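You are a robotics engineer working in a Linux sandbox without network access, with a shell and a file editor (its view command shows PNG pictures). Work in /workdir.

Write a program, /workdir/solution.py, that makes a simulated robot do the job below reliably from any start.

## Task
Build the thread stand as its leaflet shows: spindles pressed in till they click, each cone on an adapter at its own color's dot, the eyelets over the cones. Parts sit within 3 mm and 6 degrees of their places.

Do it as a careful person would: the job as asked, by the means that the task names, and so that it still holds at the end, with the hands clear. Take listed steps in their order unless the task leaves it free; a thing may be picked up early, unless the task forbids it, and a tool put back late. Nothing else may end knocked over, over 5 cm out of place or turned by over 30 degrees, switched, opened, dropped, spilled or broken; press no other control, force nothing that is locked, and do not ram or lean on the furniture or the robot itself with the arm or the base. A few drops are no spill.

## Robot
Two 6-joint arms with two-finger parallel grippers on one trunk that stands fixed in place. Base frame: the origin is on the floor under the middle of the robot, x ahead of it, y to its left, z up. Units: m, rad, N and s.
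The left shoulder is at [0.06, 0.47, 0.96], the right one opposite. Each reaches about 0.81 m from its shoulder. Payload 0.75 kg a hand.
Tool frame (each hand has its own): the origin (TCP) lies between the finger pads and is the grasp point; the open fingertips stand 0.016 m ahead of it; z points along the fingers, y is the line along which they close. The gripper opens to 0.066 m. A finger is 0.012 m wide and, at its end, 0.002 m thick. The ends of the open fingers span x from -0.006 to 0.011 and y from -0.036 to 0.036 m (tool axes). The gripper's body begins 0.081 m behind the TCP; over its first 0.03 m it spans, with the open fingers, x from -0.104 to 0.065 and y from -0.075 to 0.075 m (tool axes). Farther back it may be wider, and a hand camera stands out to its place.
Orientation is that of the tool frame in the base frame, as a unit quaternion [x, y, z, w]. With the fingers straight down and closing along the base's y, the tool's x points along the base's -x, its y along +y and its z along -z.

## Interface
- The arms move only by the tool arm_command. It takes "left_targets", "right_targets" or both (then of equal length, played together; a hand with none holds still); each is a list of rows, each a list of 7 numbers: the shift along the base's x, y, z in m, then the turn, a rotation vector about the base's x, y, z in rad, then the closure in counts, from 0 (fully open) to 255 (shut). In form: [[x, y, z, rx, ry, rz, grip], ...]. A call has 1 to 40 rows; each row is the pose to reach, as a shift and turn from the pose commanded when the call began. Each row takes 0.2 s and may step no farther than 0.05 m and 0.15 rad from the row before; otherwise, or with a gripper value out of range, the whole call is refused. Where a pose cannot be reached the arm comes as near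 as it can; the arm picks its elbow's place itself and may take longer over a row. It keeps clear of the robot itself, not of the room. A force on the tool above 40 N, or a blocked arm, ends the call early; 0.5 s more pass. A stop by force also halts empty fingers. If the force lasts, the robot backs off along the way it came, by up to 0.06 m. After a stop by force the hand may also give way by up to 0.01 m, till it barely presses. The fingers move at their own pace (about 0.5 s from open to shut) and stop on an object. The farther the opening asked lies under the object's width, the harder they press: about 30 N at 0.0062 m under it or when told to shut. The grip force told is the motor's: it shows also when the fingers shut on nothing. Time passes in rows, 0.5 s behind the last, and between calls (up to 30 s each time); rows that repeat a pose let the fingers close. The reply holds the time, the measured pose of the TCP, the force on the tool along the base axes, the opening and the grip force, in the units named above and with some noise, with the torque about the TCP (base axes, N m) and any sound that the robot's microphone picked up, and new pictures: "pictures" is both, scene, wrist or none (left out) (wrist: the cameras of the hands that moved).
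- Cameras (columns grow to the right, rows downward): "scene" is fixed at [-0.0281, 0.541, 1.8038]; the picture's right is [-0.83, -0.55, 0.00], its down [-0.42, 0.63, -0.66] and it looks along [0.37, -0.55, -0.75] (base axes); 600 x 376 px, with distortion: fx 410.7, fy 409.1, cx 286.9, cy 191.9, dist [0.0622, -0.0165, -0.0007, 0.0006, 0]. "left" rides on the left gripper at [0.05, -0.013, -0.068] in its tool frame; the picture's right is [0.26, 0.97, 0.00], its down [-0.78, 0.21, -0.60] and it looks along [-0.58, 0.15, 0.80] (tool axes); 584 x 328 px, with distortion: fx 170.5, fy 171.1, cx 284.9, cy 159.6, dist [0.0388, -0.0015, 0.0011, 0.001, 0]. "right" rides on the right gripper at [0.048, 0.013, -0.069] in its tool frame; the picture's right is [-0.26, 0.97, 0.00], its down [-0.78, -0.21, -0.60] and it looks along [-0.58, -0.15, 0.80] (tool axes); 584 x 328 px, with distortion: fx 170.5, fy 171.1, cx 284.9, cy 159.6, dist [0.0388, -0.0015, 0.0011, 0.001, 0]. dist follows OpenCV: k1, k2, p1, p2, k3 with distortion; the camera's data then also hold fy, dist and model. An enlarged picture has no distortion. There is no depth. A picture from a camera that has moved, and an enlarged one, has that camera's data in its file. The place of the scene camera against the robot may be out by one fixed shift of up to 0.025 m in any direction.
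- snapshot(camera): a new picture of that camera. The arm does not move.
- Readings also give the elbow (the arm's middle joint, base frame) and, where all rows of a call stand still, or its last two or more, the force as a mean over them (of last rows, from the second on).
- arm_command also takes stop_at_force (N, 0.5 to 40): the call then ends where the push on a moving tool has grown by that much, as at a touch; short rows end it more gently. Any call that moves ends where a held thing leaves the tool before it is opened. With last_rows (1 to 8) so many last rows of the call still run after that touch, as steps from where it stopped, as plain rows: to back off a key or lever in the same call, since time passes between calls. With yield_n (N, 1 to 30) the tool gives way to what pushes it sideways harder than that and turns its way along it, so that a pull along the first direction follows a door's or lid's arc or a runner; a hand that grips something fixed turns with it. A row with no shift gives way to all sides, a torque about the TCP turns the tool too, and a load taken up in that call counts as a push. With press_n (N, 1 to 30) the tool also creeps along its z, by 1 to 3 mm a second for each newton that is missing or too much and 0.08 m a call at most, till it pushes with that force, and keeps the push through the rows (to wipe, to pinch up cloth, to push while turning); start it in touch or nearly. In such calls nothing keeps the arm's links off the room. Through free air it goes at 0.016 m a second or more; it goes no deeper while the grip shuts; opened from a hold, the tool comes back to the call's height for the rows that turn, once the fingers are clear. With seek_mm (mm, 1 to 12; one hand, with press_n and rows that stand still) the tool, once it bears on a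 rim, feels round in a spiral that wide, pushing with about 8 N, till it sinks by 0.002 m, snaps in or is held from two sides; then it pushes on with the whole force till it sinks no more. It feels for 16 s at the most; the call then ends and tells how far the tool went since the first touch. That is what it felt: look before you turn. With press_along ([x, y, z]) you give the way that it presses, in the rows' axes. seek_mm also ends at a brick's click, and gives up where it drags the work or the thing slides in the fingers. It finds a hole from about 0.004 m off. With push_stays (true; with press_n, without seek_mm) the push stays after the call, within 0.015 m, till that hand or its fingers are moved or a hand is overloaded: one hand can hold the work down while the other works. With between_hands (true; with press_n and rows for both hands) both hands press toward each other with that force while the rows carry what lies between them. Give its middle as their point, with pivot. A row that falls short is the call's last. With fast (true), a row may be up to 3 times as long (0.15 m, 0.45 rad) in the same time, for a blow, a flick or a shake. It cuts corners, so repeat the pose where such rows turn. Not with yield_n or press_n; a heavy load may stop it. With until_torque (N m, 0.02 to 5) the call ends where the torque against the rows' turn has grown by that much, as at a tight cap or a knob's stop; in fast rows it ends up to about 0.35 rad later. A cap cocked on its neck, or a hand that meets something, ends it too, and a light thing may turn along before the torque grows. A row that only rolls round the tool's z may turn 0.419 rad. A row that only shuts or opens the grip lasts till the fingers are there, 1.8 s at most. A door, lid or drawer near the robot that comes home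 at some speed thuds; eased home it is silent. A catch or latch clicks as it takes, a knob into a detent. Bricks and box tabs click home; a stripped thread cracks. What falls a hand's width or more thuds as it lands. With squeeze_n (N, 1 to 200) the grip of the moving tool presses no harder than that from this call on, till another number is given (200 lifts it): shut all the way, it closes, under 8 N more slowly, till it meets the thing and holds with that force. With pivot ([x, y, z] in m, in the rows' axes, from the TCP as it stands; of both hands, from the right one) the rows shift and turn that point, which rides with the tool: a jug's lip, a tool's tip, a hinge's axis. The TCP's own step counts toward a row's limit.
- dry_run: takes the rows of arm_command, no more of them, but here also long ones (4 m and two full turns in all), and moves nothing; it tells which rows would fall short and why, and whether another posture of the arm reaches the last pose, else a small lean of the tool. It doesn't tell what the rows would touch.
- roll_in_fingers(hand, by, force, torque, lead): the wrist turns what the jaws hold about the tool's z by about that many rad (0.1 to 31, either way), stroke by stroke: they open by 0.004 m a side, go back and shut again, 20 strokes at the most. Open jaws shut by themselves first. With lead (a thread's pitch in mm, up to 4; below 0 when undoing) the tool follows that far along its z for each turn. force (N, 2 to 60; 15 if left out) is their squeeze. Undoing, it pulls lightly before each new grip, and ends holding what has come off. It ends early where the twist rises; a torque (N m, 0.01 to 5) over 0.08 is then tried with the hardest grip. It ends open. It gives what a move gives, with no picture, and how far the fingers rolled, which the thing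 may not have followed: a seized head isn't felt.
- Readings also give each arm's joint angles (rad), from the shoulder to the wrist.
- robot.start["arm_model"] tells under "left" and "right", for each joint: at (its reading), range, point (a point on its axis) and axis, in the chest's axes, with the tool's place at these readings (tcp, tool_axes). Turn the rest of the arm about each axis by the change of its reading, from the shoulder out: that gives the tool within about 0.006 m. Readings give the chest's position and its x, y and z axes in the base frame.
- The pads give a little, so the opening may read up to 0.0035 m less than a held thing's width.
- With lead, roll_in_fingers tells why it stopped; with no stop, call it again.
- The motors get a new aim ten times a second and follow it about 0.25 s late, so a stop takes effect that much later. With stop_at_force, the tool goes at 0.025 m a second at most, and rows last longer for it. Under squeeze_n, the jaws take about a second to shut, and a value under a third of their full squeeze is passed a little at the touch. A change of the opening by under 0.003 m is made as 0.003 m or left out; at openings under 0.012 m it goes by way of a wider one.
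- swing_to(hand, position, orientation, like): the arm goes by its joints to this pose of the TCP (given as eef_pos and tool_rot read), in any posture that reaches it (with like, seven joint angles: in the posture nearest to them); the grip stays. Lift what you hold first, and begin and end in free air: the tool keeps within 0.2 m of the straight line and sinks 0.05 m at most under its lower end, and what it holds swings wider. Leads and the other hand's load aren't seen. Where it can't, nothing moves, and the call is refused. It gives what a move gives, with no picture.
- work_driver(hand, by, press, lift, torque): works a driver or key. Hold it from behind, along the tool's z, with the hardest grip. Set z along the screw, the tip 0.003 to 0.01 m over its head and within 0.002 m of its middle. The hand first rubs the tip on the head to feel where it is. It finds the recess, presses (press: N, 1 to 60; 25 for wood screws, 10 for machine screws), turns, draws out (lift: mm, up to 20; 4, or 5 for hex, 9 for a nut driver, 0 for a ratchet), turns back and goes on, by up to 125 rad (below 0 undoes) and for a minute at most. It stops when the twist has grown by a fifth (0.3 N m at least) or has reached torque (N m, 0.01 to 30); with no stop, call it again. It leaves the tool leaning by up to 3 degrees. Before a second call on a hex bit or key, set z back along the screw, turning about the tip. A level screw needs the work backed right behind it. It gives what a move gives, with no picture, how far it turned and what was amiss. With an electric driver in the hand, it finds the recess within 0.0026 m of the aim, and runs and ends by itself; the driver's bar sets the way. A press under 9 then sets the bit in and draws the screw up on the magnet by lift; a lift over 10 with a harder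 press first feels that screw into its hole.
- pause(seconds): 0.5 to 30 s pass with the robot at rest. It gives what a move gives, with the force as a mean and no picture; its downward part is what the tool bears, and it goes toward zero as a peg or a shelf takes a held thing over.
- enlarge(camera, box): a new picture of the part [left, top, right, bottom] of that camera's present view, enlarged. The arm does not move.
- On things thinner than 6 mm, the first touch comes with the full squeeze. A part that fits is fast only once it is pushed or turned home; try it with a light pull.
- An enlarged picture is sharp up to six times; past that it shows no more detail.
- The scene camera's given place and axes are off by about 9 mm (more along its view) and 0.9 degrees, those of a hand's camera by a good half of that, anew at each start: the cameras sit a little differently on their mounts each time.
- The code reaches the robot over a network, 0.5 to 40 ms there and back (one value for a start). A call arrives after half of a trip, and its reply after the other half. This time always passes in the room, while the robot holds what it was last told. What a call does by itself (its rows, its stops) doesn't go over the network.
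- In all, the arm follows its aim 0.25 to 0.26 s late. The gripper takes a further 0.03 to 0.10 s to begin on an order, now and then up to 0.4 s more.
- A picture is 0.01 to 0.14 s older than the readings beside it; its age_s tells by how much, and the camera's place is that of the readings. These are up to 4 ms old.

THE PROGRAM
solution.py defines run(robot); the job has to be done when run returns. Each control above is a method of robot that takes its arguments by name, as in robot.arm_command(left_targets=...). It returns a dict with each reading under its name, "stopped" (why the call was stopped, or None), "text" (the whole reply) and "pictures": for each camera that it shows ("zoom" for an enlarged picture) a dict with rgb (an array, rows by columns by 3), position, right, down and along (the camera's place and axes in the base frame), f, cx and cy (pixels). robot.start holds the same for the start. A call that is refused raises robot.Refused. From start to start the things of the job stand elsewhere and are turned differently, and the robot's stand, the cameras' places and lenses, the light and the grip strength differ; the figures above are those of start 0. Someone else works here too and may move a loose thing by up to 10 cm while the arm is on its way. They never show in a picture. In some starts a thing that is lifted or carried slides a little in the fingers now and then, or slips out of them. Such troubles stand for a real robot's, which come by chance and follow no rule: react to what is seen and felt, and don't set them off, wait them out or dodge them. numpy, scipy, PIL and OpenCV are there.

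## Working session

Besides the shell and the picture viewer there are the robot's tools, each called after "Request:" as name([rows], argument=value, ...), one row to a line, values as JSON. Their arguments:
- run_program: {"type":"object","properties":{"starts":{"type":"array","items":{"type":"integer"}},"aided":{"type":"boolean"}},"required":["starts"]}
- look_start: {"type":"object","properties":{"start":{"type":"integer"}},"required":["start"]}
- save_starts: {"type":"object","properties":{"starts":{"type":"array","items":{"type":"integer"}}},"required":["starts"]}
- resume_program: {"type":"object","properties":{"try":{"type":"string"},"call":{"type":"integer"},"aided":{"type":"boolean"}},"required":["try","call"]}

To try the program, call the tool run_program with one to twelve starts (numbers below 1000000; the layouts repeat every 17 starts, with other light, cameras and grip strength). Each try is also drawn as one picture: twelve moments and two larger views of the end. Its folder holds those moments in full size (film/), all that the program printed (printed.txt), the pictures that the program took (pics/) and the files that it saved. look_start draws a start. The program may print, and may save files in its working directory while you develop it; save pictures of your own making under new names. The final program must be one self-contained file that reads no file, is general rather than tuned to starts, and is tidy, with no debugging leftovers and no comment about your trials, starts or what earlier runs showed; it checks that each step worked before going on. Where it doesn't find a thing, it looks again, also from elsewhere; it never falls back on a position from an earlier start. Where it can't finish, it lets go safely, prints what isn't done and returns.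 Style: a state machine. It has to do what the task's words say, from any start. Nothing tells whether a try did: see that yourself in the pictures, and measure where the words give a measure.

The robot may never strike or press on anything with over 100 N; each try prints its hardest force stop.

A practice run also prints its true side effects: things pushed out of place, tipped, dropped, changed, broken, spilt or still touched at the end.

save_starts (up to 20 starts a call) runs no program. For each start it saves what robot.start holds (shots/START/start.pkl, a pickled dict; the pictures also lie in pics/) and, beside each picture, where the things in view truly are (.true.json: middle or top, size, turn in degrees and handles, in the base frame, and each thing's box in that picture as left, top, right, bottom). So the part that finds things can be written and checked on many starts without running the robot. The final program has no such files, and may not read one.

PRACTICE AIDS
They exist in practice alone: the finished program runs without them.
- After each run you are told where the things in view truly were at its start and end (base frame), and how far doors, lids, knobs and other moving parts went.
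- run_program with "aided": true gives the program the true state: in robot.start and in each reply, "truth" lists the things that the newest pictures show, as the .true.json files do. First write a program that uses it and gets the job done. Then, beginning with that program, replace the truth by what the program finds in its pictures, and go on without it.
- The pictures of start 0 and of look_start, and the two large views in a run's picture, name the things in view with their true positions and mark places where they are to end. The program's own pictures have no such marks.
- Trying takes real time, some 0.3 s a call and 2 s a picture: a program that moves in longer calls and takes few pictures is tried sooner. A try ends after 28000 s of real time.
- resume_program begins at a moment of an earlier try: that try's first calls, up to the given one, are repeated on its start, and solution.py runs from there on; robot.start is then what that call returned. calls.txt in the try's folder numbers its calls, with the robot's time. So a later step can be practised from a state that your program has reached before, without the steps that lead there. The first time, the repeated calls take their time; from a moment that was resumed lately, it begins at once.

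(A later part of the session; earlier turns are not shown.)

```bash
cd /workdir/dev; cat vis.py belief.py
```

```text
from shapes import *
from collections import namedtuple

# ---------------------------------------------------------------- pictures

GAMMA = 2.2
BINS = 8

# Middle and tolerance of each material's warmth, hue and lightness (logarithms), against the table's.
PAINTS = {"table": ((0.00, 0.00, 0.0), (0.26, 0.10, 0.9)), "wood": ((0.02, -0.15, 0.4), (0.28, 0.095, 0.55)),
          "beige": ((-0.50, -0.10, 0.8), (0.16, 0.07, 0.6)), "grey": ((-0.77, 0.01, 0.3), (0.28, 0.10, 0.62)),
          "white": ((-0.70, 0.00, 1.0), (0.29, 0.09, 1.05)), "steel": ((-0.55, 0.04, 0.2), (0.40, 0.11, 1.3)),
          "tan": ((-0.34, -0.09, 0.8), (0.20, 0.10, 0.55)), "black": ((-0.75, 0.00, -0.6), (0.35, 0.20, 1.0)),
          "mint": ((-0.70, -0.45, 0.5), (0.35, 0.28, 1.0)),
          "red": ((0.45, 1.00, -0.2), (0.60, 0.55, 1.2)), "yellow": ((0.65, -1.10, 0.7), (0.70, 0.60, 1.2)),
          "green": ((-0.95, -1.25, 0.4), (0.45, 0.55, 1.2)), "blue": ((-1.75, 0.16, 0.1), (0.55, 0.35, 1.2))}


class Picture:
    """One picture with its lens; `pose` is where its camera is taken to be."""

    def __init__(self, data):
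        self.rgb = np.ascontiguousarray(data["rgb"])
        self.height, self.width = self.rgb.shape[:2]
        self.f = np.array([data["f"], data.get("fy", data["f"])], float)
        self.centre = np.array([data["cx"], data["cy"]], float) - 0.5
        self.dist = np.asarray(data.get("dist", np.zeros(5)), float)
        u, _, vt = np.linalg.svd(np.c_[data["right"], data["down"], data["along"]])
        self.pose = pose(u @ vt, data["position"])
        self.cast = np.float32([0.75, 0.0, 4.2])
        self.edge_maps, self.paint_maps = {}, {}

    @property
    def eye(self):
        return self.pose[:3, 3]

    @cached_property
    def light(self):
        """The picture in linear light, where a blurred edge keeps its true place."""
        return cv2.GaussianBlur((self.rgb.astype(np.float32) / 255) ** GAMMA, (0, 0), 0.8)

    @cached_property
    def tone(self):
        """Warmth, hue and lightness of each pixel."""
        red, green, blue = np.moveaxis(np.log(cv2.GaussianBlur(self.rgb.astype(np.float32), (0, 0), 0.8) + 4), 2, 0)
        return np.dstack([red - blue, red + blue - 2 * green, green])

    def table_tone(self):
        """The tone of the table's top, if enough of it shows."""
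        tone, (x, y) = self.tone[::4, ::4], self.footprint(4)
        bare = (x > 0.3) & (x < 0.7) & (np.abs(y) < 0.6) & (tone[..., 0] > 0.5) & (np.abs(tone[..., 1]) < 0.1)
        return np.median(tone[bare], axis=0) if bare.mean() > 0.03 else None

    def likeness(self, paint):
        """For each pixel, from 0 to 1, how much it looks like one of the materials named."""
        if paint not in self.paint_maps:
            misses = [cv2.transform(np.square(np.square((self.tone - (middle + self.cast)) / tolerance)), np.ones((1, 3)))
                      for middle, tolerance in np.float32([PAINTS[name] for name in paint.split()])]
            self.paint_maps[paint] = np.exp(-np.min(misses, axis=0))
        return self.paint_maps[paint]

    def silhouette(self, shape, T):
        mask = np.zeros((self.height, self.width), np.uint8)
        for corners in shape.corners:
            points = apply(T, corners)
            points = points[(points - self.eye) @ self.pose[:3, 2] > 0.005]
            if len(points) > 2:
                cv2.fillConvexPoly(mask, cv2.convexHull(self.project(points).round().astype(np.int32)), 1)
        return mask > 0

    def project(self, points):
        local = apply(inv(self.pose), points)
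        xy = (local[..., :2] / np.maximum(local[..., 2:], 1e-4)).clip(-3, 3)
        if self.dist.any():
            k1, k2, p1, p2, _ = self.dist
            x, y = xy[..., 0], xy[..., 1]
            r2 = x * x + y * y
            k = 1 + k1 * r2 + k2 * np.minimum(r2, 4) ** 2
            xy = np.stack([x * k + 2 * p1 * x * y + p2 * (r2 + 2 * x * x),
                           y * k + p1 * (r2 + 2 * y * y) + 2 * p2 * x * y], -1)
        return xy * self.f + self.centre

    def rays(self, pixels):
        bent = (np.asarray(pixels, float).reshape(-1, 2) - self.centre) / self.f
        xy = cv2.undistortPoints(bent[:, None], np.eye(3), self.dist)[:, 0]
        return unit(np.c_[xy, np.ones(len(xy))] @ self.pose[:3, :3].T)

    def on_level(self, pixels, z):
        rays = self.rays(pixels)
        return self.eye + rays * ((z - self.eye[2]) / np.minimum(rays[:, 2], -1e-3))[:, None]

    def footprint(self, step):
        """Where the ray of every so-manieth pixel meets the table's level: its x and its y."""
        rows, columns = np.mgrid[:self.height:step, :self.width:step]
        return self.on_level(np.c_[columns.ravel(), rows.ravel()], TABLE).T[:2].reshape(2, *rows.shape)

    def over(self, front, back, right):
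        """The pixels that look down onto the table's top between these edges."""
        x, y = self.footprint(4)
        within = ((x > front) & (x < back) & (y > right) & (y < 0.6)).astype(np.uint8)
        return cv2.resize(within, (self.width, self.height)) > 0

    def inside(self, pixels, margin=0):
        return ((pixels >= margin) & (pixels <= (self.width - 1 - margin, self.height - 1 - margin))).all(-1)

    def find_edges(self, pixels, normals, reach):
        """Offset along each normal to the best edge within reach (pixels), and that edge's strength."""
        n = int(np.ceil(reach)) + 2
        s = np.arange(-n, n + 1)
        line = pixels[:, None] + normals[:, None] * s[:, None]
        side = normals[:, None, ::-1] * (1.5, -1.5)
        profile = sum(sample(self.light, line + k * side) for k in (-1, 0, 1)) / 3
        slope = np.linalg.norm(profile[:, 2:] - profile[:, :-2], axis=2)
        shade = 255 * profile ** (1 / GAMMA)
        strength = np.linalg.norm(shade[:, 3:-1] - shade[:, 1:-3], axis=2) / 2
        peak = (slope[:, 1:-1] >= slope[:, :-2]) & (slope[:, 1:-1] >= slope[:, 2:])
        worth = peak * np.sqrt(strength) * np.exp(-0.5 * (s[2:-2] / (0.6 * reach)) ** 2)
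        k, rows = worth.argmax(1), np.arange(len(pixels))
        a, b, c = slope[rows, k], slope[rows, k + 1], slope[rows, k + 2]
        fine = (0.5 * (a - c) / np.minimum(a - 2 * b + c, -1e-9)).clip(-0.5, 0.5)
        return s[k + 2] + fine, strength[rows, k] * (worth.max(1) > 0)

    def edge_map(self, scale):
        """For each edge direction, how clearly such an edge lies within about `scale` pixels."""
        if scale not in self.edge_maps:
            small = cv2.resize(self.rgb.astype(np.float32), (self.width // scale, self.height // scale),
                               interpolation=cv2.INTER_AREA)
            small = cv2.GaussianBlur(small, (0, 0), 1.0 if scale == 1 else 0.6)
            gx, gy = cv2.Sobel(small, cv2.CV_32F, 1, 0) / 8, cv2.Sobel(small, cv2.CV_32F, 0, 1) / 8
            xx, yy, xy = (gx * gx).sum(2), (gy * gy).sum(2), (gx * gy).sum(2)
            turn, power = 0.5 * np.arctan2(2 * xy, xx - yy), xx + yy
            clear = power / (power + 40 * scale ** 0.5)
            maps = np.array([cv2.GaussianBlur(clear * np.cos(turn - k * np.pi / BINS) ** 6, (0, 0), 0.8)
                             for k in range(BINS)], np.float32)
            self.edge_maps[scale] = np.pad(maps - 0.7 * maps.mean(0), ((0, 0), (1, 1), (1, 1)))
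        return self.edge_maps[scale]

    def edge_score(self, pixels, bins, scale):
        maps = self.edge_map(scale)
        ratio = np.array([maps.shape[2] - 2, maps.shape[1] - 2]) / (self.width, self.height)
        cell = ((pixels + 0.5) * ratio + 1).clip(0, (maps.shape[2] - 1, maps.shape[1] - 1)).astype(int)
        return maps[bins, cell[..., 1], cell[..., 0]]


def sample(image, pixels):
    """The image's values at the pixels (any array that ends in column and row)."""
    pixels = np.asarray(pixels, np.float32)
    grid = pixels.reshape(-1, pixels.shape[-2], 2)
    out = cv2.remap(image, grid, None, cv2.INTER_LINEAR, borderMode=cv2.BORDER_REPLICATE)
    return out.reshape(pixels.shape[:-1] + image.shape[2:])


def mosaic(whole, parts, region):
    """The data of one large picture of the region's points, stitched from a whole view and enlarged parts of it."""
    whole, tiles, f = Picture(whole), [Picture(part) for part in parts], min(part["f"] for part in parts)
    span = (whole.project(region).clip(0, (whole.width - 1, whole.height - 1)) - whole.centre) / whole.f
    low, high = span.min(0), span.max(0)
    x, y = np.meshgrid(*(np.arange(a, b, 1 / f) for a, b in zip(low, high)))
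    points = apply(whole.pose, np.dstack([x, y, np.ones_like(x)]))
    ground = sample(whole.rgb.astype(np.float32), whole.project(points))
    total, weight = ground * 1e-3, 1e-3
    for tile in tiles:
        pixels = tile.project(points)
        share = np.minimum(pixels, (tile.width - 1, tile.height - 1) - pixels).min(2, keepdims=True).clip(0, 30)
        part, within = sample(tile.rgb.astype(np.float32), pixels), share[..., 0] > 0
        total = total + share * part * np.median((ground[within] + 1) / (part[within] + 1), axis=0)
        weight = weight + share
    return dict(parts[0], rgb=(total / weight).clip(0, 255).round().astype(np.uint8), f=f, fy=f,
                cx=0.5 - low[0] * f, cy=0.5 - low[1] * f)


def grown(mask, pixels):
    return cv2.dilate(mask.astype(np.uint8), np.ones((2 * pixels + 1,) * 2)) > 0


def hidden_by(blockers, eye, points, slack=0.7 * MM):
    """Which points are hidden from the eye by any of the (shape, pose) pairs."""
    hidden = np.zeros(len(points), bool)
    rays = points - eye
    for shape, T in blockers:
        middle, radius = shape.ball
        to = apply(T, middle) - eye
        t = (rays @ to / (rays * rays).sum(1)).clip(0, 1)
        near = ~hidden & (np.linalg.norm(rays * t[:, None] - to, axis=1) < radius + slack)
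        if near.any():
            back = inv(T)
            ahead = points[near] - unit(rays[near]) * 4 * slack
            hidden[near] = shape.hides(apply(back, eye), apply(back, ahead), slack)
    return hidden


# ---------------------------------------------------------------- fitting shapes to pictures

Outline = namedtuple("Outline", "points pixels normals weights")
Fit = namedtuple("Fit", "pose info support share cover")


def leverage_at(offset, axes):
    """Takes a shift and turn in the given axes to the shift and turn at a point `offset` from the pivot."""
    M = np.zeros((6, 6))
    M[:3, :3] = M[3:, 3:] = axes
    M[:3, 3:] = np.cross(axes.T, offset).T
    return M


def spread(shifts, turns, axes=np.eye(3), pivot=(0, 0, 0)):
    """Covariance of a pose from its doubt along and about some axes, turning about an offset pivot."""
    M = leverage_at(-np.asarray(pivot, float), axes)
    doubt = np.r_[np.broadcast_to(shifts, 3), np.broadcast_to(turns, 3)]
    return M @ np.diag(np.maximum(doubt, 1e-5) ** 2) @ M.T


def outline(picture, shape, T, blockers):
    points, tangents, weights = shape.contour(apply(inv(T), picture.eye))
    points, tangents = apply(T, points), tangents @ T[:3, :3].T
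    pixels = picture.project(points)
    shown = picture.inside(pixels, 3)
    shown[shown] = ~hidden_by(blockers, picture.eye, points[shown])
    points, pixels = points[shown], pixels[shown]
    step = picture.project(points + tangents[shown] * shape.step * MM * 0.1) - pixels
    crowding = np.minimum(1, np.linalg.norm(step, axis=1) * 10 / 2.5)
    return Outline(points, pixels, unit(step)[:, ::-1] * (1, -1), weights[shown] * crowding)


def leverage(picture, line, origin):
    """Pixels that each outline point moves along its normal for a shift or turn of the shape."""
    slope = np.stack([((picture.project(line.points + e * 1e-5) - line.pixels) * line.normals).sum(1) / 1e-5
                      for e in np.eye(3)], 1)
    return np.c_[slope, np.cross(line.points - origin, slope)]


def core_in_view(picture, shape, T, blockers):
    points = apply(T, shape.core)
    return points[picture.inside(picture.project(points)) & ~hidden_by(blockers, picture.eye, points)]


def search(picture, shape, paint, T, cov, blockers, keep=3):
    """The few poses within the doubt `cov` of T that match the picture's edges and colours best."""
    line, core = outline(picture, shape, T, blockers), core_in_view(picture, shape, T, blockers)
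    if len(line.points) < 12 or len(core) < 4:
        return [T]
    J = leverage(picture, line, T[:3, 3])
    blur = np.sqrt(((J @ cov) * J).sum(1).mean())
    if blur < 1.5:
        return [T]
    rng = np.random.default_rng(0)
    some = rng.permutation(len(line.points))[:110]
    arms = np.r_[line.points[some], rng.permutation(core)[:30]] - T[:3, 3]
    weights = line.weights[some] / line.weights[some].sum()
    bins = np.round(np.arctan2(line.normals[some, 1], line.normals[some, 0]) / np.pi * BINS).astype(int) % BINS
    root = np.linalg.cholesky(cov)
    _, gain, modes = np.linalg.svd(J @ root / np.sqrt(len(J)), full_matrices=False)
    size = np.ptp(line.pixels, axis=0).max()
    scale = int(np.clip(2 ** np.round(np.log2(max(1, min(blur / 3, size / 24)))), 1, 8))
    tries = np.r_[np.zeros((1, 6)), rng.normal(size=(int(np.clip(150 * (blur / scale) ** 2, 400, 8000)), 6)) * 1.2]
    scales = [scale] + [s for s in (8, 4, 2, 1) if s <= scale] + [1]
    for level, scale in enumerate(scales):
        d = tries @ root.T
        pixels = picture.project(T[:3, 3] + d[:, None, :3]
                                 + arms @ Rotation.from_rotvec(d[:, 3:]).as_matrix().transpose(0, 2, 1))
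        score = (picture.edge_score(pixels[:, :len(some)], bins, scale) @ weights - 0.002 * (tries ** 2).sum(1)
                 + 0.3 * sample(picture.likeness(paint), pixels[:, len(some):]).mean(1))
        last = level == len(scales) - 1
        best = distinct(tries, tries @ modes.T * gain, score, 3 if last else 0.7 * scale, keep if last else 24)
        jitter = rng.normal(size=(len(best), 40, 6)) * np.minimum(0.6, 0.55 * scale / gain) @ modes
        jitter[:, 0] = 0
        tries = (best[:, None] + jitter).reshape(-1, 6)
    return [moved(T, root @ b) for b in best]


def distinct(items, places, scores, apart, count):
    """The items with the best scores, leaving out those whose place is near that of a better one."""
    order, chosen = np.argsort(-scores)[:600], []
    while len(order) and len(chosen) < count:
        chosen.append(order[0])
        order = order[np.linalg.norm(places[order] - places[order[0]], axis=1) > apart]
    return items[chosen]


def refine(picture, shape, paint, T, prior, cov, blockers):
    """Pull the shape's outline onto the nearest edges, held back by the prior pose and its doubt."""
    stiff = np.linalg.inv(cov)
    for reach in (5, 4, 3, 2.5, 2.5):
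        line = outline(picture, shape, T, blockers)
        if not len(line.points):
            return Fit(prior, np.zeros((6, 6)), 0.0, 0.0, 0.0)
        J = leverage(picture, line, T[:3, 3])
        offset, strength = picture.find_edges(line.pixels, line.normals, reach)
        weights, pull, d = line.weights * ((strength - 1.5) / 4).clip(0, 1), stiff @ gap(prior, T), np.zeros(6)
        for width in (reach / 3, reach / 4.5, reach / 6):
            w = weights / (1 + ((offset - J @ d) / width) ** 2) ** 1.5
            info = J.T @ (J * w[:, None])
            d = np.linalg.solve(info + stiff, J.T @ (w * offset) + pull)
        T = moved(T, d)
    support = weights @ np.exp(-0.5 * ((offset - J @ d) / 0.7) ** 2)
    core = core_in_view(picture, shape, T, blockers)
    cover = sample(picture.likeness(paint), picture.project(core)).mean() if len(core) else 0.0
    return Fit(T, info, support, support / max(line.weights.sum(), 1.0), cover)


def fit(picture, shape, paint, T, cov, blockers, keep=3):
    """The shape's pose near T that suits the picture best, with the evidence for it."""
    stiff = np.linalg.inv(cov)
    fits = [refine(picture, shape, paint, start, T, cov, blockers)
            for start in search(picture, shape, paint, T, cov, blockers, keep)]
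    return max(fits, key=lambda f: merit(f) - 0.5 * gap(f.pose, T) @ stiff @ gap(f.pose, T))


def merit(found):
    return found.support * (found.share * found.cover) ** 0.5
from vis import *
from kin import *

# ---------------------------------------------------------------- what is where, and how surely


class Belief:
    """One Kalman filter over the arms' joint offsets, the cameras' mounts and the poses of all things."""

    def __init__(self):
        self.frames, self.cov = [], np.zeros((0, 0))

    def add(self, frame):
        self.frames.append(frame)
        self.cov = np.pad(self.cov, (0, 6))
        return slice(len(self.cov) - 6, len(self.cov))

    def saved(self):
        return self.cov.copy(), [dict(vars(frame)) for frame in self.frames]

    def restore(self, saved):
        self.cov = saved[0].copy()
        for frame, state in zip(self.frames, saved[1]):
            vars(frame).update(state)

    def relation(self, thing, viewer):
        """How a thing's pose against the viewer depends on the error terms, and its covariance."""
        point = thing.pose[:3, 3]
        H = thing.slope(point) - viewer.slope(point)
        return H, H @ self.cov @ H.T

    def learn(self, H, info, pull, noise):
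        """Take in a measurement of H @ errors plus noise, given as its information matrix and vector."""
        gain = self.cov @ H.T @ np.linalg.inv(np.eye(6) + info @ (H @ self.cov @ H.T + noise))
        step = gain @ pull
        self.cov = self.cov - gain @ info @ H @ self.cov
        self.cov = (self.cov + self.cov.T) / 2
        for frame in self.frames:
            frame.nudge(step[frame.index])


class Frame:
    """A pose that is estimated, in the room or riding on a parent frame."""

    def __init__(self, belief, T, cov, parent=None):
        self.belief, self.index = belief, belief.add(self)
        self.put(T, cov, parent)

    def put(self, T, cov, parent=None):
        """Forget what was known; T and cov are in the parent's axes."""
        self.local, self.parent = T, parent
        self.belief.cov[self.index] = 0
        self.belief.cov[:, self.index] = 0
        self.loosen(cov)

    def loosen(self, cov):
        self.belief.cov[self.index, self.index] += cov

    def nudge(self, d):
        self.local = moved(self.local, d)

    @property
    def pose(self):
        return self.parent.pose @ self.local if self.parent else self.local

    def slope(self, point):
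        """The shift and turn at a point riding on this frame, for each error term."""
        J = self.parent.slope(point) if self.parent else np.zeros((6, len(self.belief.cov)))
        axes = self.parent.pose[:3, :3] if self.parent else np.eye(3)
        J[:, self.index] = leverage_at(point - self.pose[:3, 3], axes)
        return J


class Camera(Frame):
    """A camera whose true mount is learnt from what it sees."""

    def __init__(self, belief, robot, name, arm=None):
        self.robot, self.name, self.arm, self.casts = robot, name, arm, []
        self.view = Picture(robot.start["pictures"][name])
        if arm:
            self.told_mount = inv(arm.reading) @ self.view.pose
            super().__init__(belief, self.told_mount, spread(5 * MM, 0.6 * DEG), arm)
        else:
            super().__init__(belief, self.view.pose, spread(14 * MM, 0.8 * DEG))

    def pixels(self, points):
        self.view.pose = self.pose
        return self.view.project(points)

    def level_doubt(self, point):
        """Covariance of the table's height and slant at a point, as this camera sees it."""
        J = self.slope(point) * np.c_[[0, 0, 1, 1, 1, 0]]
        return J @ self.belief.cov @ J.T

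    def shoot(self, points=None):
        """The data of a new picture: the whole view, or enlarged to what it takes to show the points."""
        size = np.array([self.view.width, self.view.height])
        part = 1.0
        if points is not None:
            pixels = self.pixels(points).clip(0, size)
            part = max((np.ptp(pixels, axis=0) / size).max() * 1.05, 1 / 6)
        if part > 0.8:
            return self.robot.snapshot(camera=self.name)["pictures"][self.name]
        corner = ((pixels.min(0) + pixels.max(0) - part * size) / 2).clip(0, size * (1 - part))
        box = [int(v) for v in np.r_[corner, corner + part * size]]
        return self.robot.enlarge(camera=self.name, box=box)["pictures"]["zoom"]

    def develop(self, data):
        """The picture, with the camera's estimated pose and its colour cast."""
        picture = Picture(data)
        if self.arm:
            self.arm.joints = joints_for(self.arm.side, picture.pose @ inv(self.told_mount))
        picture.pose = self.pose
        table = picture.table_tone()
        if table is not None:
            self.casts.append(table)
        if self.casts:
            picture.cast[:2] = np.median(self.casts, axis=0)[:2]
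        picture.cast[2] = picture.cast[2] if table is None else table[2]
        return picture

    def take(self, points=None):
        return self.develop(self.shoot(points))

    def measure(self, picture, thing, blockers, seen=None):
        """Fit the thing to a picture just taken and, if it is really there, learn from that."""
        picture.pose, T, kind = self.pose, thing.pose, thing.kind
        H, doubt = self.belief.relation(thing, self)
        doubt = 1.5 * doubt + kind.model_doubt
        found = (fit(picture, kind.shape, kind.paint, T, doubt, blockers) if seen is None
                 else refine(picture, kind.shape, kind.paint, seen, T, doubt, blockers))
        step = gap(found.pose, T)
        pull = np.linalg.solve(doubt, step)
        if not kind.tracks(found) or step @ pull > 25:
            return None
        self.belief.learn(H, found.info, pull + found.info @ step, kind.model_doubt)
        picture.pose = self.pose
        return found
```

```bash
cd /workdir/dev; cat arm.py kinds.py
```

```text
from belief import *

# ---------------------------------------------------------------- arms

STIFFNESS = np.array([110, 250, 235, 50, 80, 12])
# How far each joint gives to gravity for each metre that upper arm, forearm and hand reach out from it.
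DROOP = np.array([(0, 52, 0, 0, 0, 0), (0, 37, 29, 0, 0, 0), (0, 11, 17, 43, 27, 0)]) * 1e-3
# How far each joint trails its aim when it bears no load.
FRICTION = np.array([5.2, 1.7, 2.6, 2.4, 0.8, 3.9]) * 1e-3
OFFSET_DOUBT = np.array([1.3, 1.1, 1.6, 2.8, 2.2, 3.3]) * DEG
OFFSET_DRIFT = np.array([0.15, 0.2, 0.25, 0.5, 0.5, 0.5]) * DEG
AIM_DOUBT = 0.004
JOINT_SIGNS = {"left": np.array([-1, 1, 1, -1, 1, -1]), "right": np.ones(6)}
COUNTS_PER_M, SHUT, EMPTY = 3876, 255, 0.4 * MM


class Arm(Frame):
    """The true tool frame of one arm: its joint readings, corrected by learnt offsets."""

    def __init__(self, belief, robot, side):
        self.robot, self.side, self.offset = robot, side, np.zeros(6)
        self.read(robot.start)
        reach = jacobian(side, self.joints, self.reading[:3, 3])[:3] / (9 * MM)
        super().__init__(belief, np.eye(4), np.linalg.inv(np.diag(OFFSET_DOUBT ** -2) + reach.T @ reach))
        self.stickiness, self.servo_doubt = np.ones(6), np.tile(np.diag([AIM_DOUBT, 0.3]) ** 2, (6, 1, 1))
        self.aim = self.aim_for(self.posture)
        self.closure, self.load, self.grip, self.clicked = 0, None, None, False
        self.camera = Camera(belief, robot, side, self)

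    def read(self, reply):
        self.joints = np.delete(reply[self.side + "_joint angles"], 2) * JOINT_SIGNS[self.side]
        self.reading = tool_at(self.side, self.joints)
        self.width, self.force = reply[self.side + "_grip_width"], np.array(reply[self.side + "_force"])

    def nudge(self, d):
        self.offset = self.offset + d

    @property
    def posture(self):
        return self.joints + self.offset

    @property
    def pose(self):
        return tool_at(self.side, self.posture)

    def slope(self, point):
        J = np.zeros((6, len(self.belief.cov)))
        J[:, self.index] = jacobian(self.side, self.posture, point)
        return J

    def body(self, q=None):
        """The (shape, pose) pairs of hand and arm, as they are or at a posture."""
        points, _, tool = chain(self.side, self.posture if q is None else q)
        links = [(LINK, along(points[k + 1] - points[k], points[k])) for k in (1, 2)]
        return [(fingers(self.width), tool), (PALM[self.side], tool)] + links

    def slip_doubt(self):
        """Covariance of how the load may slide and swing between the pads in one carry."""
        return spread((2 * MM, 0.6 * MM, 2 * MM), (1.5 * DEG, 4 * DEG, 1.5 * DEG), pivot=-self.load.local[:3, 3])

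    def aim_for(self, q, heading=0):
        """What to ask of the soft joints so that they come to the true posture q, turning the way of `heading`."""
        points, axes, tool = chain(self.side, q)
        links = np.diff(np.r_[points[1:4], [tool[:3, 3]]], axis=0)
        droop = (DROOP * (np.cross(links, EZ) @ axes.T)).sum(0)
        return q - self.offset + droop + heading * self.stickiness * (FRICTION + np.abs(droop) / 2)

    def learn_servo(self, q, heading):
        """Correct each joint's aim and friction by how far it stopped short of q."""
        trail = (self.aim_for(q, heading) - self.aim_for(q)) / self.stickiness
        H = np.c_[np.abs(heading), trail]
        link = np.einsum("jab,jb->ja", self.servo_doubt, H)
        gain = link / ((link * H).sum(1, keepdims=True) + 0.0012 ** 2)
        self.servo_doubt -= gain[:, :, None] * link[:, None, :]
        shortfall = (q - self.posture).clip(-0.015, 0.015)
        self.aim = self.aim - gain[:, 0] * shortfall
        self.stickiness = (self.stickiness + gain[:, 1] * shortfall).clip(0.4, 2.5)

    def command(self, rows):
        """Play rows with the present closure; tells whether they ran to their end."""
        before = self.joints
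        rows = [[*map(float, row), self.closure] for row in rows]
        reply = self.robot.arm_command(**{self.side + "_targets": rows}, pictures="none")
        self.read(reply)
        self.clicked |= any(line.startswith("heard") and ("snap" in line or "click" in line)
                            for line in reply["text"].splitlines())
        travelled = np.abs(self.joints - before).sum() + 0.02
        self.loosen(np.diag(OFFSET_DRIFT ** 2) * travelled / 2)
        self.servo_doubt += np.diag([0.003, 0.05]) ** 2 * min(travelled, 1)
        if self.load:
            self.load.loosen(self.slip_doubt() * min(travelled, 1))
        if reply["stopped"]:
            self.aim = self.aim_for(self.posture)
            self.servo_doubt[:, 0, 0] += AIM_DOUBT ** 2
        return not reply["stopped"]

    def send(self, aims):
        aims = spaced(self.side, [self.aim, *aims], 0.045, 0.14)
        for k in range(0, len(aims), 40):
            start, self.aim = tool_at(self.side, self.aim), aims[k:k + 40][-1]
            if not self.command([gap(tool_at(self.side, q), start) for q in aims[k:k + 40]]):
                return False
        return True

    def leading(self, postures):
        """The aims that take the joints through closely spaced postures, and the way each joint last turns."""
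        aims, last, heading = [], self.posture, np.zeros(6)
        for q in postures:
            moves = np.abs(q - last) > 0.001
            heading, last = np.where(moves, np.sign(q - last), heading), np.where(moves, q, last)
            aims.append(self.aim_for(q, heading))
        return aims, heading

    def follow(self, postures, free=True):
        """Go through the postures and rest at the last; `free` says that nothing is touched there."""
        aims, heading = self.leading(postures)
        arrived = self.send(aims + 2 * aims[-1:] + [self.aim_for(postures[-1])])
        if free and arrived:
            self.learn_servo(postures[-1], heading)
        return arrived

    def glide(self, T, step=0.012, free=True):
        """Take the true tool to T in a straight line."""
        return self.follow(line_of_postures(self.side, self.pose, T, step), free)

    def travel(self, way):
        return self.follow(spaced(self.side, way, 0.03, 0.1))

    def push(self, q, point, force):
        """Aim so far past the posture q that a point of the hand bears on what it touches with just this force."""
        J = jacobian(self.side, q, point)
        heading = np.sign(np.linalg.solve(J, np.r_[force, 0, 0, 0]))
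        return self.send(np.linspace(self.aim, self.aim_for(q, heading) + force @ J[:3] / STIFFNESS, 4)[[1, 2, 3, 3]])

    def relax(self):
        """Stop bearing on anything."""
        return self.send([self.aim_for(self.posture)])

    def open_to(self, width):
        self.closure = int(np.clip((OPEN - width) * COUNTS_PER_M, 0, SHUT))
        self.command(np.zeros((2, 6)))


def spaced(side, postures, shift_step, turn_step):
    """The postures after the first, with as many between them as keep the tool's steps within bounds."""
    out = []
    for a, b in zip(postures, postures[1:]):
        for n in range(1, 200):
            qs = np.linspace(a, b, n + 1)
            tools = [tool_at(side, q) for q in qs]
            steps = np.array([gap(T, S) for T, S in zip(tools[1:], tools)]).reshape(-1, 2, 3)
            if (np.linalg.norm(steps, axis=2) < (shift_step, turn_step)).all():
                break
        out += list(qs[1:])
    return out


def line_of_postures(side, start, end, step):
    d = gap(end, start)
    n = int(max(np.linalg.norm(d[:3]), np.linalg.norm(d[3:]) * 0.2) / step) + 1
    return joints_for(side, np.array([moved(start, d * k / n) for k in range(1, n + 1)]))
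from belief import *
from dataclasses import dataclass

# ---------------------------------------------------------------- the things on the table


def upright(T):
    return T[2, 2] > np.cos(5 * DEG)


@dataclass(frozen=True, eq=False)
class Kind:
    """A sort of thing: how it looks, how many there are, and at what tilts (degrees) it may rest."""
    name: str
    shape: Shape
    paint: str
    count: int = 1
    tilts: tuple = (0,)
    symmetry: int = 24
    least_share: float = 0.45
    least_cover: float = 0.45
    most_spill: float = 0.25
    most_yaw: float = np.pi
    roughness: float = 0.15 * MM

    @property
    def round(self):
        return self.symmetry > 2

    @property
    def twins(self):
        """The turns that leave it as it is."""
        return np.array([flat(0, 0, 0, 2 * np.pi * k / self.symmetry) for k in range(self.symmetry)])

    @property
    def model_doubt(self):
        return spread(self.roughness, 9 * self.roughness)

    def matches(self, found):
        return found.share > self.least_share and found.cover > self.least_cover and found.support > 8

    def tracks(self, found):
        """A thing that was expected just there may be in deep shade."""
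        return found.share > self.least_share and found.share ** 2 * found.cover > 0.08 and found.support > 8

    def resting(self, tilt):
        """Its pose when it rests on the table at that tilt, at the room's origin."""
        R = rot(EY * tilt * DEG)
        lowest = (self.shape.vertices @ R[2]).min() if tilt else 0.0
        return pose(R, (0, 0, TABLE - lowest))

    def settled(self, T, level):
        """The pose nearest to T in which it rests on that level."""
        if upright(T):
            return flat(T[0, 3], T[1, 3], level, yaw_of(T))
        return shift(z=level - apply(T, self.shape.vertices)[:, 2].min()) @ T

    def doubt(self, T, sideways):
        """Covariance of its pose where it has been sighted, resting on whatever it rests on."""
        if upright(T):
            return spread((sideways, sideways, 0.3 * MM), (0.1 * DEG, 0.1 * DEG, 0 if self.round else 4 * DEG))
        corners = self.shape.vertices @ T[:3, :3].T
        across = unit(np.cross(EZ, T[:3, 2]) + 1e-9 * EY)
        return spread((sideways, sideways, 1.2 * MM), (0, 5 * DEG, 5 * DEG),
                      np.c_[np.cross(across, EZ), across, EZ], corners[corners[:, 2].argmin()])


class Thing(Frame):
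    def __init__(self, belief, kind, T, cov, parent=None):
        super().__init__(belief, T, cov, parent)
        self.kind, self.quality, self.misses = kind, 0.0, 0

    @property
    def present(self):
        """Whether it, and whatever it sits on, was there at the last look."""
        return not self.misses and (not isinstance(self.parent, Thing) or self.parent.present)

    @property
    def solid(self):
        return self.kind.shape, self.pose

    @property
    def middle(self):
        return apply(self.pose, self.kind.shape.ball[0])

    @property
    def corners(self):
        return apply(self.pose, self.kind.shape.vertices)


COLOURS = ("red", "yellow", "green", "blue")
KINDS = {kind.name: kind for kind in (
    Kind("base", BASE, "beige", symmetry=1, most_spill=0.35),
    Kind("rack", RACK, "wood", symmetry=2, least_share=0.3),
    Kind("leaflet", LEAFLET, "white", symmetry=1, least_share=0.3, most_spill=1, most_yaw=0.5, roughness=4 * MM),
    Kind("vase", VASE, "mint", least_share=0.3, roughness=4 * MM),
    Kind("dish", DISH, "white", least_share=0.35, roughness=2 * MM),
    *(Kind(colour + " cone", CONE, colour, tilts=(0, 96), least_share=0.4) for colour in COLOURS),
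    Kind("spool", SPOOL, "red tan", roughness=MM),
    Kind("bar", BAR, "grey", tilts=(0, 164), symmetry=1, least_share=0.4),
    Kind("mast", MAST, "steel", tilts=(90,), symmetry=2, least_share=0.35),
    Kind("spindle", SPINDLE, "white", 4, (102, 70, 37, 55, 86, 116)),
    Kind("adapter", ADAPTER, "grey", 4, (0, 95, 180)),
    Kind("thimble", THIMBLE, "steel", least_share=0.3, least_cover=0.35, roughness=MM))}
```

```bash
cd /workdir/dev; cat bench.py
```

```text
from arm import *
from kinds import *
from itertools import permutations

# ---------------------------------------------------------------- keeping track of the table

SURE = 0.55
RACKED = {"mast": [RACK_SLOT], "spindle": RACK_HOLES}


class Bench:
    """The robot's arms and cameras, and all that they have found on the table."""

    def __init__(self, robot):
        self.belief, self.things = Belief(), []
        self.arms = [Arm(self.belief, robot, side) for side in ("left", "right")]
        self.overview = Camera(self.belief, robot, "scene")
        self.front, self.back, self.wall = 0.2, 0.9, -0.8

    def other(self, arm):
        return self.arms[arm is self.arms[0]]

    def all(self, name):
        return [thing for thing in self.things if thing.kind.name == name and thing.present]

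    def one(self, name):
        return next(iter(self.all(name)), None)

    def loose(self, name):
        return [thing for thing in self.all(name) if not thing.parent]

    def mislaid(self):
        """The kinds of the things that are no longer where they were."""
        return [kind for kind in KINDS.values() if any(thing.kind is kind and thing.misses for thing in self.things)]

    def obstacles(self, *but):
        """The solids to keep clear of, those that may have gone included."""
        return [thing.solid for thing in self.things if thing not in but]

    def solids(self, *but):
        return [thing.solid for thing in self.things if thing.present and thing not in but]

    def blockers(self, camera, *but):
        """What may hide things from a camera; of its own arm, only the fingers are in front of it."""
        parts = [arm.body()[:1 if arm is camera.arm else None] for arm in self.arms]
        return self.solids(*but) + sum(parts, [])

    def calibrate_hand(self, arm):
        """Learn where the hand's camera sits from how it sees the open fingers."""
        tips = Thing(self.belief, Kind("fingers", fingers(arm.width), "black", least_cover=0.2), np.eye(4),
                     spread(0, 0), arm)
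        ends = tips.corners[tips.kind.shape.vertices[:, 2] > 0]
        near = np.r_[ends, ends - arm.pose[:3, 2] * 0.025]
        return all([arm.camera.measure(arm.camera.take(points), tips, []) for points in (None, near)])

    def panorama(self):
        """One sharp picture of the whole table from the fixed camera."""
        camera = self.overview
        whole = camera.shoot()
        self.find_table(camera.develop(whole))
        ends = np.linspace(self.wall, 0.42, 7)
        tiles = [camera.shoot(box_corners((self.front, a, TABLE), (self.front + 0.33, b, TABLE + 0.05)))
                 for a, b in zip(ends, ends[1:])]
        region = box_corners((self.front - 0.03, self.wall, TABLE), (self.back, 0.42, TABLE + 0.25))
        return camera.develop(mosaic(whole, tiles, region))

    def find_table(self, picture):
        """Where the table's front edge and the wall at its right end are."""
        picture.pose = self.overview.pose
        mask = cv2.morphologyEx((picture.likeness("table") > 0.5).astype(np.uint8), cv2.MORPH_OPEN, np.ones((3, 3)))
        x, y, _ = picture.on_level(np.c_[columns, rows], TABLE).T
        near = (x > 0.15) & (x < 1.0) & (y > -0.95) & (y < 0.4)
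        if near.sum() > 200:
            self.front, self.back = np.percentile(x[near], (0.7, 99))
            self.wall = np.percentile(y[near & (x < 0.65)], 0.5)

    def in_view(self, camera, picture, thing):
        """The share of a thing that the picture should show, unless it is too small there to tell."""
        shape, T = thing.solid
        if shape.ball[1] * picture.f[0] < 12 * np.linalg.norm(thing.middle - picture.eye):
            return 0.0
        return len(core_in_view(picture, shape, T, self.blockers(camera, thing))) / len(shape.core)

    def measure(self, camera, picture, thing):
        found = camera.measure(picture, thing, self.blockers(camera, thing))
        if found:
            thing.quality, thing.misses = max(thing.quality, found.share * found.cover), 0
        return found

    def track(self, camera, picture, thing, doubts):
        """Measure a thing; while that fails, allow for more and more that it has shifted."""
        found = self.measure(camera, picture, thing)
        for doubt in doubts:
            if not found:
                thing.loosen(doubt)
                found = self.measure(camera, picture, thing)
        return found

    def review(self, camera, picture, things):
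        """Measure those that the picture should show, and count a miss for a loose one that is plainly not there."""
        shown = {thing: self.in_view(camera, picture, thing) for thing in things}
        due = sorted((thing for thing in things if shown[thing] > 0.35), key=lambda t: -t.quality * t.kind.shape.ball[1])
        before, outcomes = self.belief.saved(), []
        # The first one measured sets the view for the others; where many of them then fail, another goes first.
        for first in range(3):
            self.belief.restore(before)
            failed = [thing for thing in due[first:] + due[:first] if not self.measure(camera, picture, thing)]
            outcomes.append((sum(thing.quality for thing in failed), first, failed, self.belief.saved()))
            if len(due) < first + 3 or sum(thing.quality > SURE for thing in failed) < 2:
                break
        _, _, failed, after = min(outcomes)
        self.belief.restore(after)
        picture.pose = camera.pose
        for thing in failed:
            if shown[thing] > 0.7 and not thing.parent:
                self.miss(thing)

    def miss(self, thing):
        thing.quality, thing.misses = 0.0, thing.misses + 1
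        if thing.misses > 3 and thing.kind.name != "base":
            self.things.remove(thing)

    def study(self, camera, picture):
        self.review(camera, picture, self.things)
        self.look_for(camera, picture, KINDS.values())

    def look_for(self, camera, picture, kinds):
        """Look in a picture for those things of these kinds that are not known surely."""
        for kind in kinds:
            if kind.name in RACKED:
                self.look_in_rack(camera, picture, kind)
            if sum(thing.quality > SURE or bool(thing.parent) for thing in self.all(kind.name)) < kind.count:
                self.look_on_table(camera, picture, kind)

    def enter(self, camera, picture, kind, seen, level=TABLE):
        """Add a thing that has just been sighted; where that makes one too many, the least sure one gives way."""
        thing = Thing(self.belief, kind, kind.settled(seen, level), kind.doubt(seen, 0.04))
        found = camera.measure(picture, thing, self.blockers(camera), seen)
        if found:
            thing.quality = found.share * found.cover
            self.things.append(thing)
            alike = [other for other in self.things if other.kind is kind]
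            if len(alike) > kind.count:
                self.replace(min((other for other in alike if not other.parent), key=lambda t: t.quality), thing)

    def replace(self, old, new):
        self.things.remove(old)
        for thing in self.things:
            if thing.parent is old:
                thing.parent = new

    def look_in_rack(self, camera, picture, kind):
        for rack in self.all("rack"):
            doubt = spread((2 * MM, 4 * MM, 0), (0.7 * DEG, 0.7 * DEG, 2 * DEG), rack.pose[:3, :3])
            for T in (rack.pose @ twin @ shift(*place) for twin in rack.kind.twins for place in RACKED[kind.name]):
                blockers = self.blockers(camera)
                if self.has_room(picture, kind, T, blockers, rack):
                    found = fit(picture, kind.shape, kind.paint, T, doubt, blockers, 1)
                    if kind.matches(found) and self.has_room(picture, kind, found.pose, blockers, rack):
                        self.enter(camera, picture, kind, found.pose, T[2, 3])

    def look_on_table(self, camera, picture, kind):
        """Explain the patches of a kind's colour that no known thing accounts for, the largest first."""
        known, spent = self.accounted_for(camera, picture), ~picture.over(self.front, self.back, self.wall)
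        for _ in range(2 * kind.count + 2):
            blob = self.largest_blob(picture, kind, ~(known | spent))
            if blob is None:
                return
            found = self.explain(camera, picture, kind, blob, known)
            if found:
                self.enter(camera, picture, kind, found.pose)
                known |= grown(picture.silhouette(kind.shape, found.pose), 2)
            else:
                spent |= blob

    def dot_colours(self, camera, picture):
        """The colours of the base's dots in the order of its holes, or None unless the picture leaves no doubt."""
        base = self.one("base")
        dots = apply(base.pose, DOTS)
        pixels = picture.project(dots)
        shown = picture.inside(pixels, 3) & ~hidden_by(self.blockers(camera, base), picture.eye, dots)
        likeness = np.array([sample(picture.likeness(colour), pixels) for colour in COLOURS]) * shown
        order = max(permutations(range(4)), key=lambda order: likeness[order, range(4)].sum())
        return [COLOURS[k] for k in order] if (likeness[order, range(4)] > 0.15).sum() >= 3 else None

    def accounted_for(self, camera, picture):
        known = np.zeros((picture.height, picture.width), bool)
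        for thing in (thing for thing in self.things if thing.present):
            own = picture.silhouette(*thing.solid)
            if thing.kind.name in ("base", "rack"):
                own &= picture.likeness("white") < np.maximum(picture.likeness(thing.kind.paint), 0.5)
            known |= own
        for solid in self.blockers(camera, *self.things):
            known |= picture.silhouette(*solid)
        return grown(known, 2)

    def largest_blob(self, picture, kind, free):
        """The largest patch of the kind's colour that could be a good part of such a thing."""
        seeds = ((picture.likeness(kind.paint) > 0.5) & free).astype(np.uint8)
        _, labels, stats, middles = cv2.connectedComponentsWithStats(seeds)
        for k in 1 + np.argsort(-stats[1:, cv2.CC_STAT_AREA])[:12]:
            x, y, _ = picture.on_level(middles[k], TABLE + kind.shape.ball[0][2])[0]
            whole = picture.silhouette(kind.shape, shift(x, y) @ kind.resting(kind.tilts[0])).sum()
            if stats[k, cv2.CC_STAT_AREA] > max(0.12 * whole, 25):
                return labels == k
        return None

    def explain(self, camera, picture, kind, blob, known):
        """The best fit of a resting thing of this kind to a patch of its colour, if any will do."""
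        blockers, fits = self.blockers(camera), []
        for T in self.guesses(picture, kind, blob, known):
            if self.has_room(picture, kind, T, blockers) and spill(picture, kind, T) < kind.most_spill + 0.25:
                doubt = kind.doubt(T, 0.002 + 0.06 * kind.shape.ball[1] + 2 * kind.roughness) + camera.level_doubt(T[:3, 3])
                found = fit(picture, kind.shape, kind.paint, T, doubt, blockers, 2)
                beside = spill(picture, kind, found.pose)
                if kind.matches(found) and beside < kind.most_spill:
                    if self.has_room(picture, kind, found.pose, blockers):
                        fits.append((merit(found) * (1 - 0.4 * beside / kind.most_spill), len(fits), found))
        return max(fits)[2] if fits else None

    def guesses(self, picture, kind, blob, known):
        """For each way of resting, the poses that put most of the thing onto its colour."""
        rng = np.random.default_rng(0)
        pixels = np.argwhere(blob)[:, ::-1]
        hope = cv2.GaussianBlur(np.where(known, 0.4, picture.likeness(kind.paint)).astype(np.float32), (0, 0), 1.5)
        hope[[0, -1]] = hope[:, [0, -1]] = 0.3
        guesses = []
        for tilt in kind.tilts:
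            rest, turns = kind.resting(tilt), bool(tilt % 180) or not kind.round
            core, n = apply(rest, kind.shape.core[::2]), 6000 if turns else 600
            rays, yaws = picture.rays(rng.choice(pixels, n)), rng.uniform(-1, 1, n) * kind.most_yaw * turns
            points = core @ turn(0, 1, -yaws)
            pinned = points[np.arange(n), rng.integers(len(core), size=n)]
            offsets = picture.eye + rays * ((pinned[:, 2] - picture.eye[2]) / rays[:, 2])[:, None] - pinned
            scores = sample(hope, picture.project(points + offsets[:, None])).mean(1) * (offsets[:, 0] > self.front)
            tries, headings = np.c_[offsets[:, :2], yaws, scores], np.c_[np.cos(yaws), np.sin(yaws)]
            for x, y, yaw, score in distinct(tries, headings, scores, 0.7, 2):
                guesses.append((score, flat(x, y, 0, yaw) @ rest))
                if kind.symmetry == 1 and kind.most_yaw == np.pi:
                    middle = core.mean(0) * (1, 1, 0)
                    guesses.append((score, flat(x, y, 0, yaw) @ flat(*2 * middle, np.pi) @ rest))
        least = max(0.8 * max(score for score, _ in guesses), kind.least_cover)
        return [T for score, T in guesses if score > least]

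    def has_room(self, picture, kind, T, blockers, *but):
        """Whether most of such a thing would be in plain view, and not inside another one."""
        core = apply(T, kind.shape.core)
        return (len(core_in_view(picture, kind.shape, T, blockers)) > 0.5 * len(core)
                and all((shape.distance(apply(inv(S), core)) < -0.5 * MM).mean() < 0.2 for shape, S in self.solids(*but)))


def spill(picture, kind, T):
    """How much of the thing's own colour lies round it; a true sighting stands out from its surroundings."""
    own = picture.silhouette(kind.shape, T)
    ring = grown(own, 6) & ~grown(own, 2)
    return picture.likeness(kind.paint)[ring].sum() / max(ring.sum(), 1)
```

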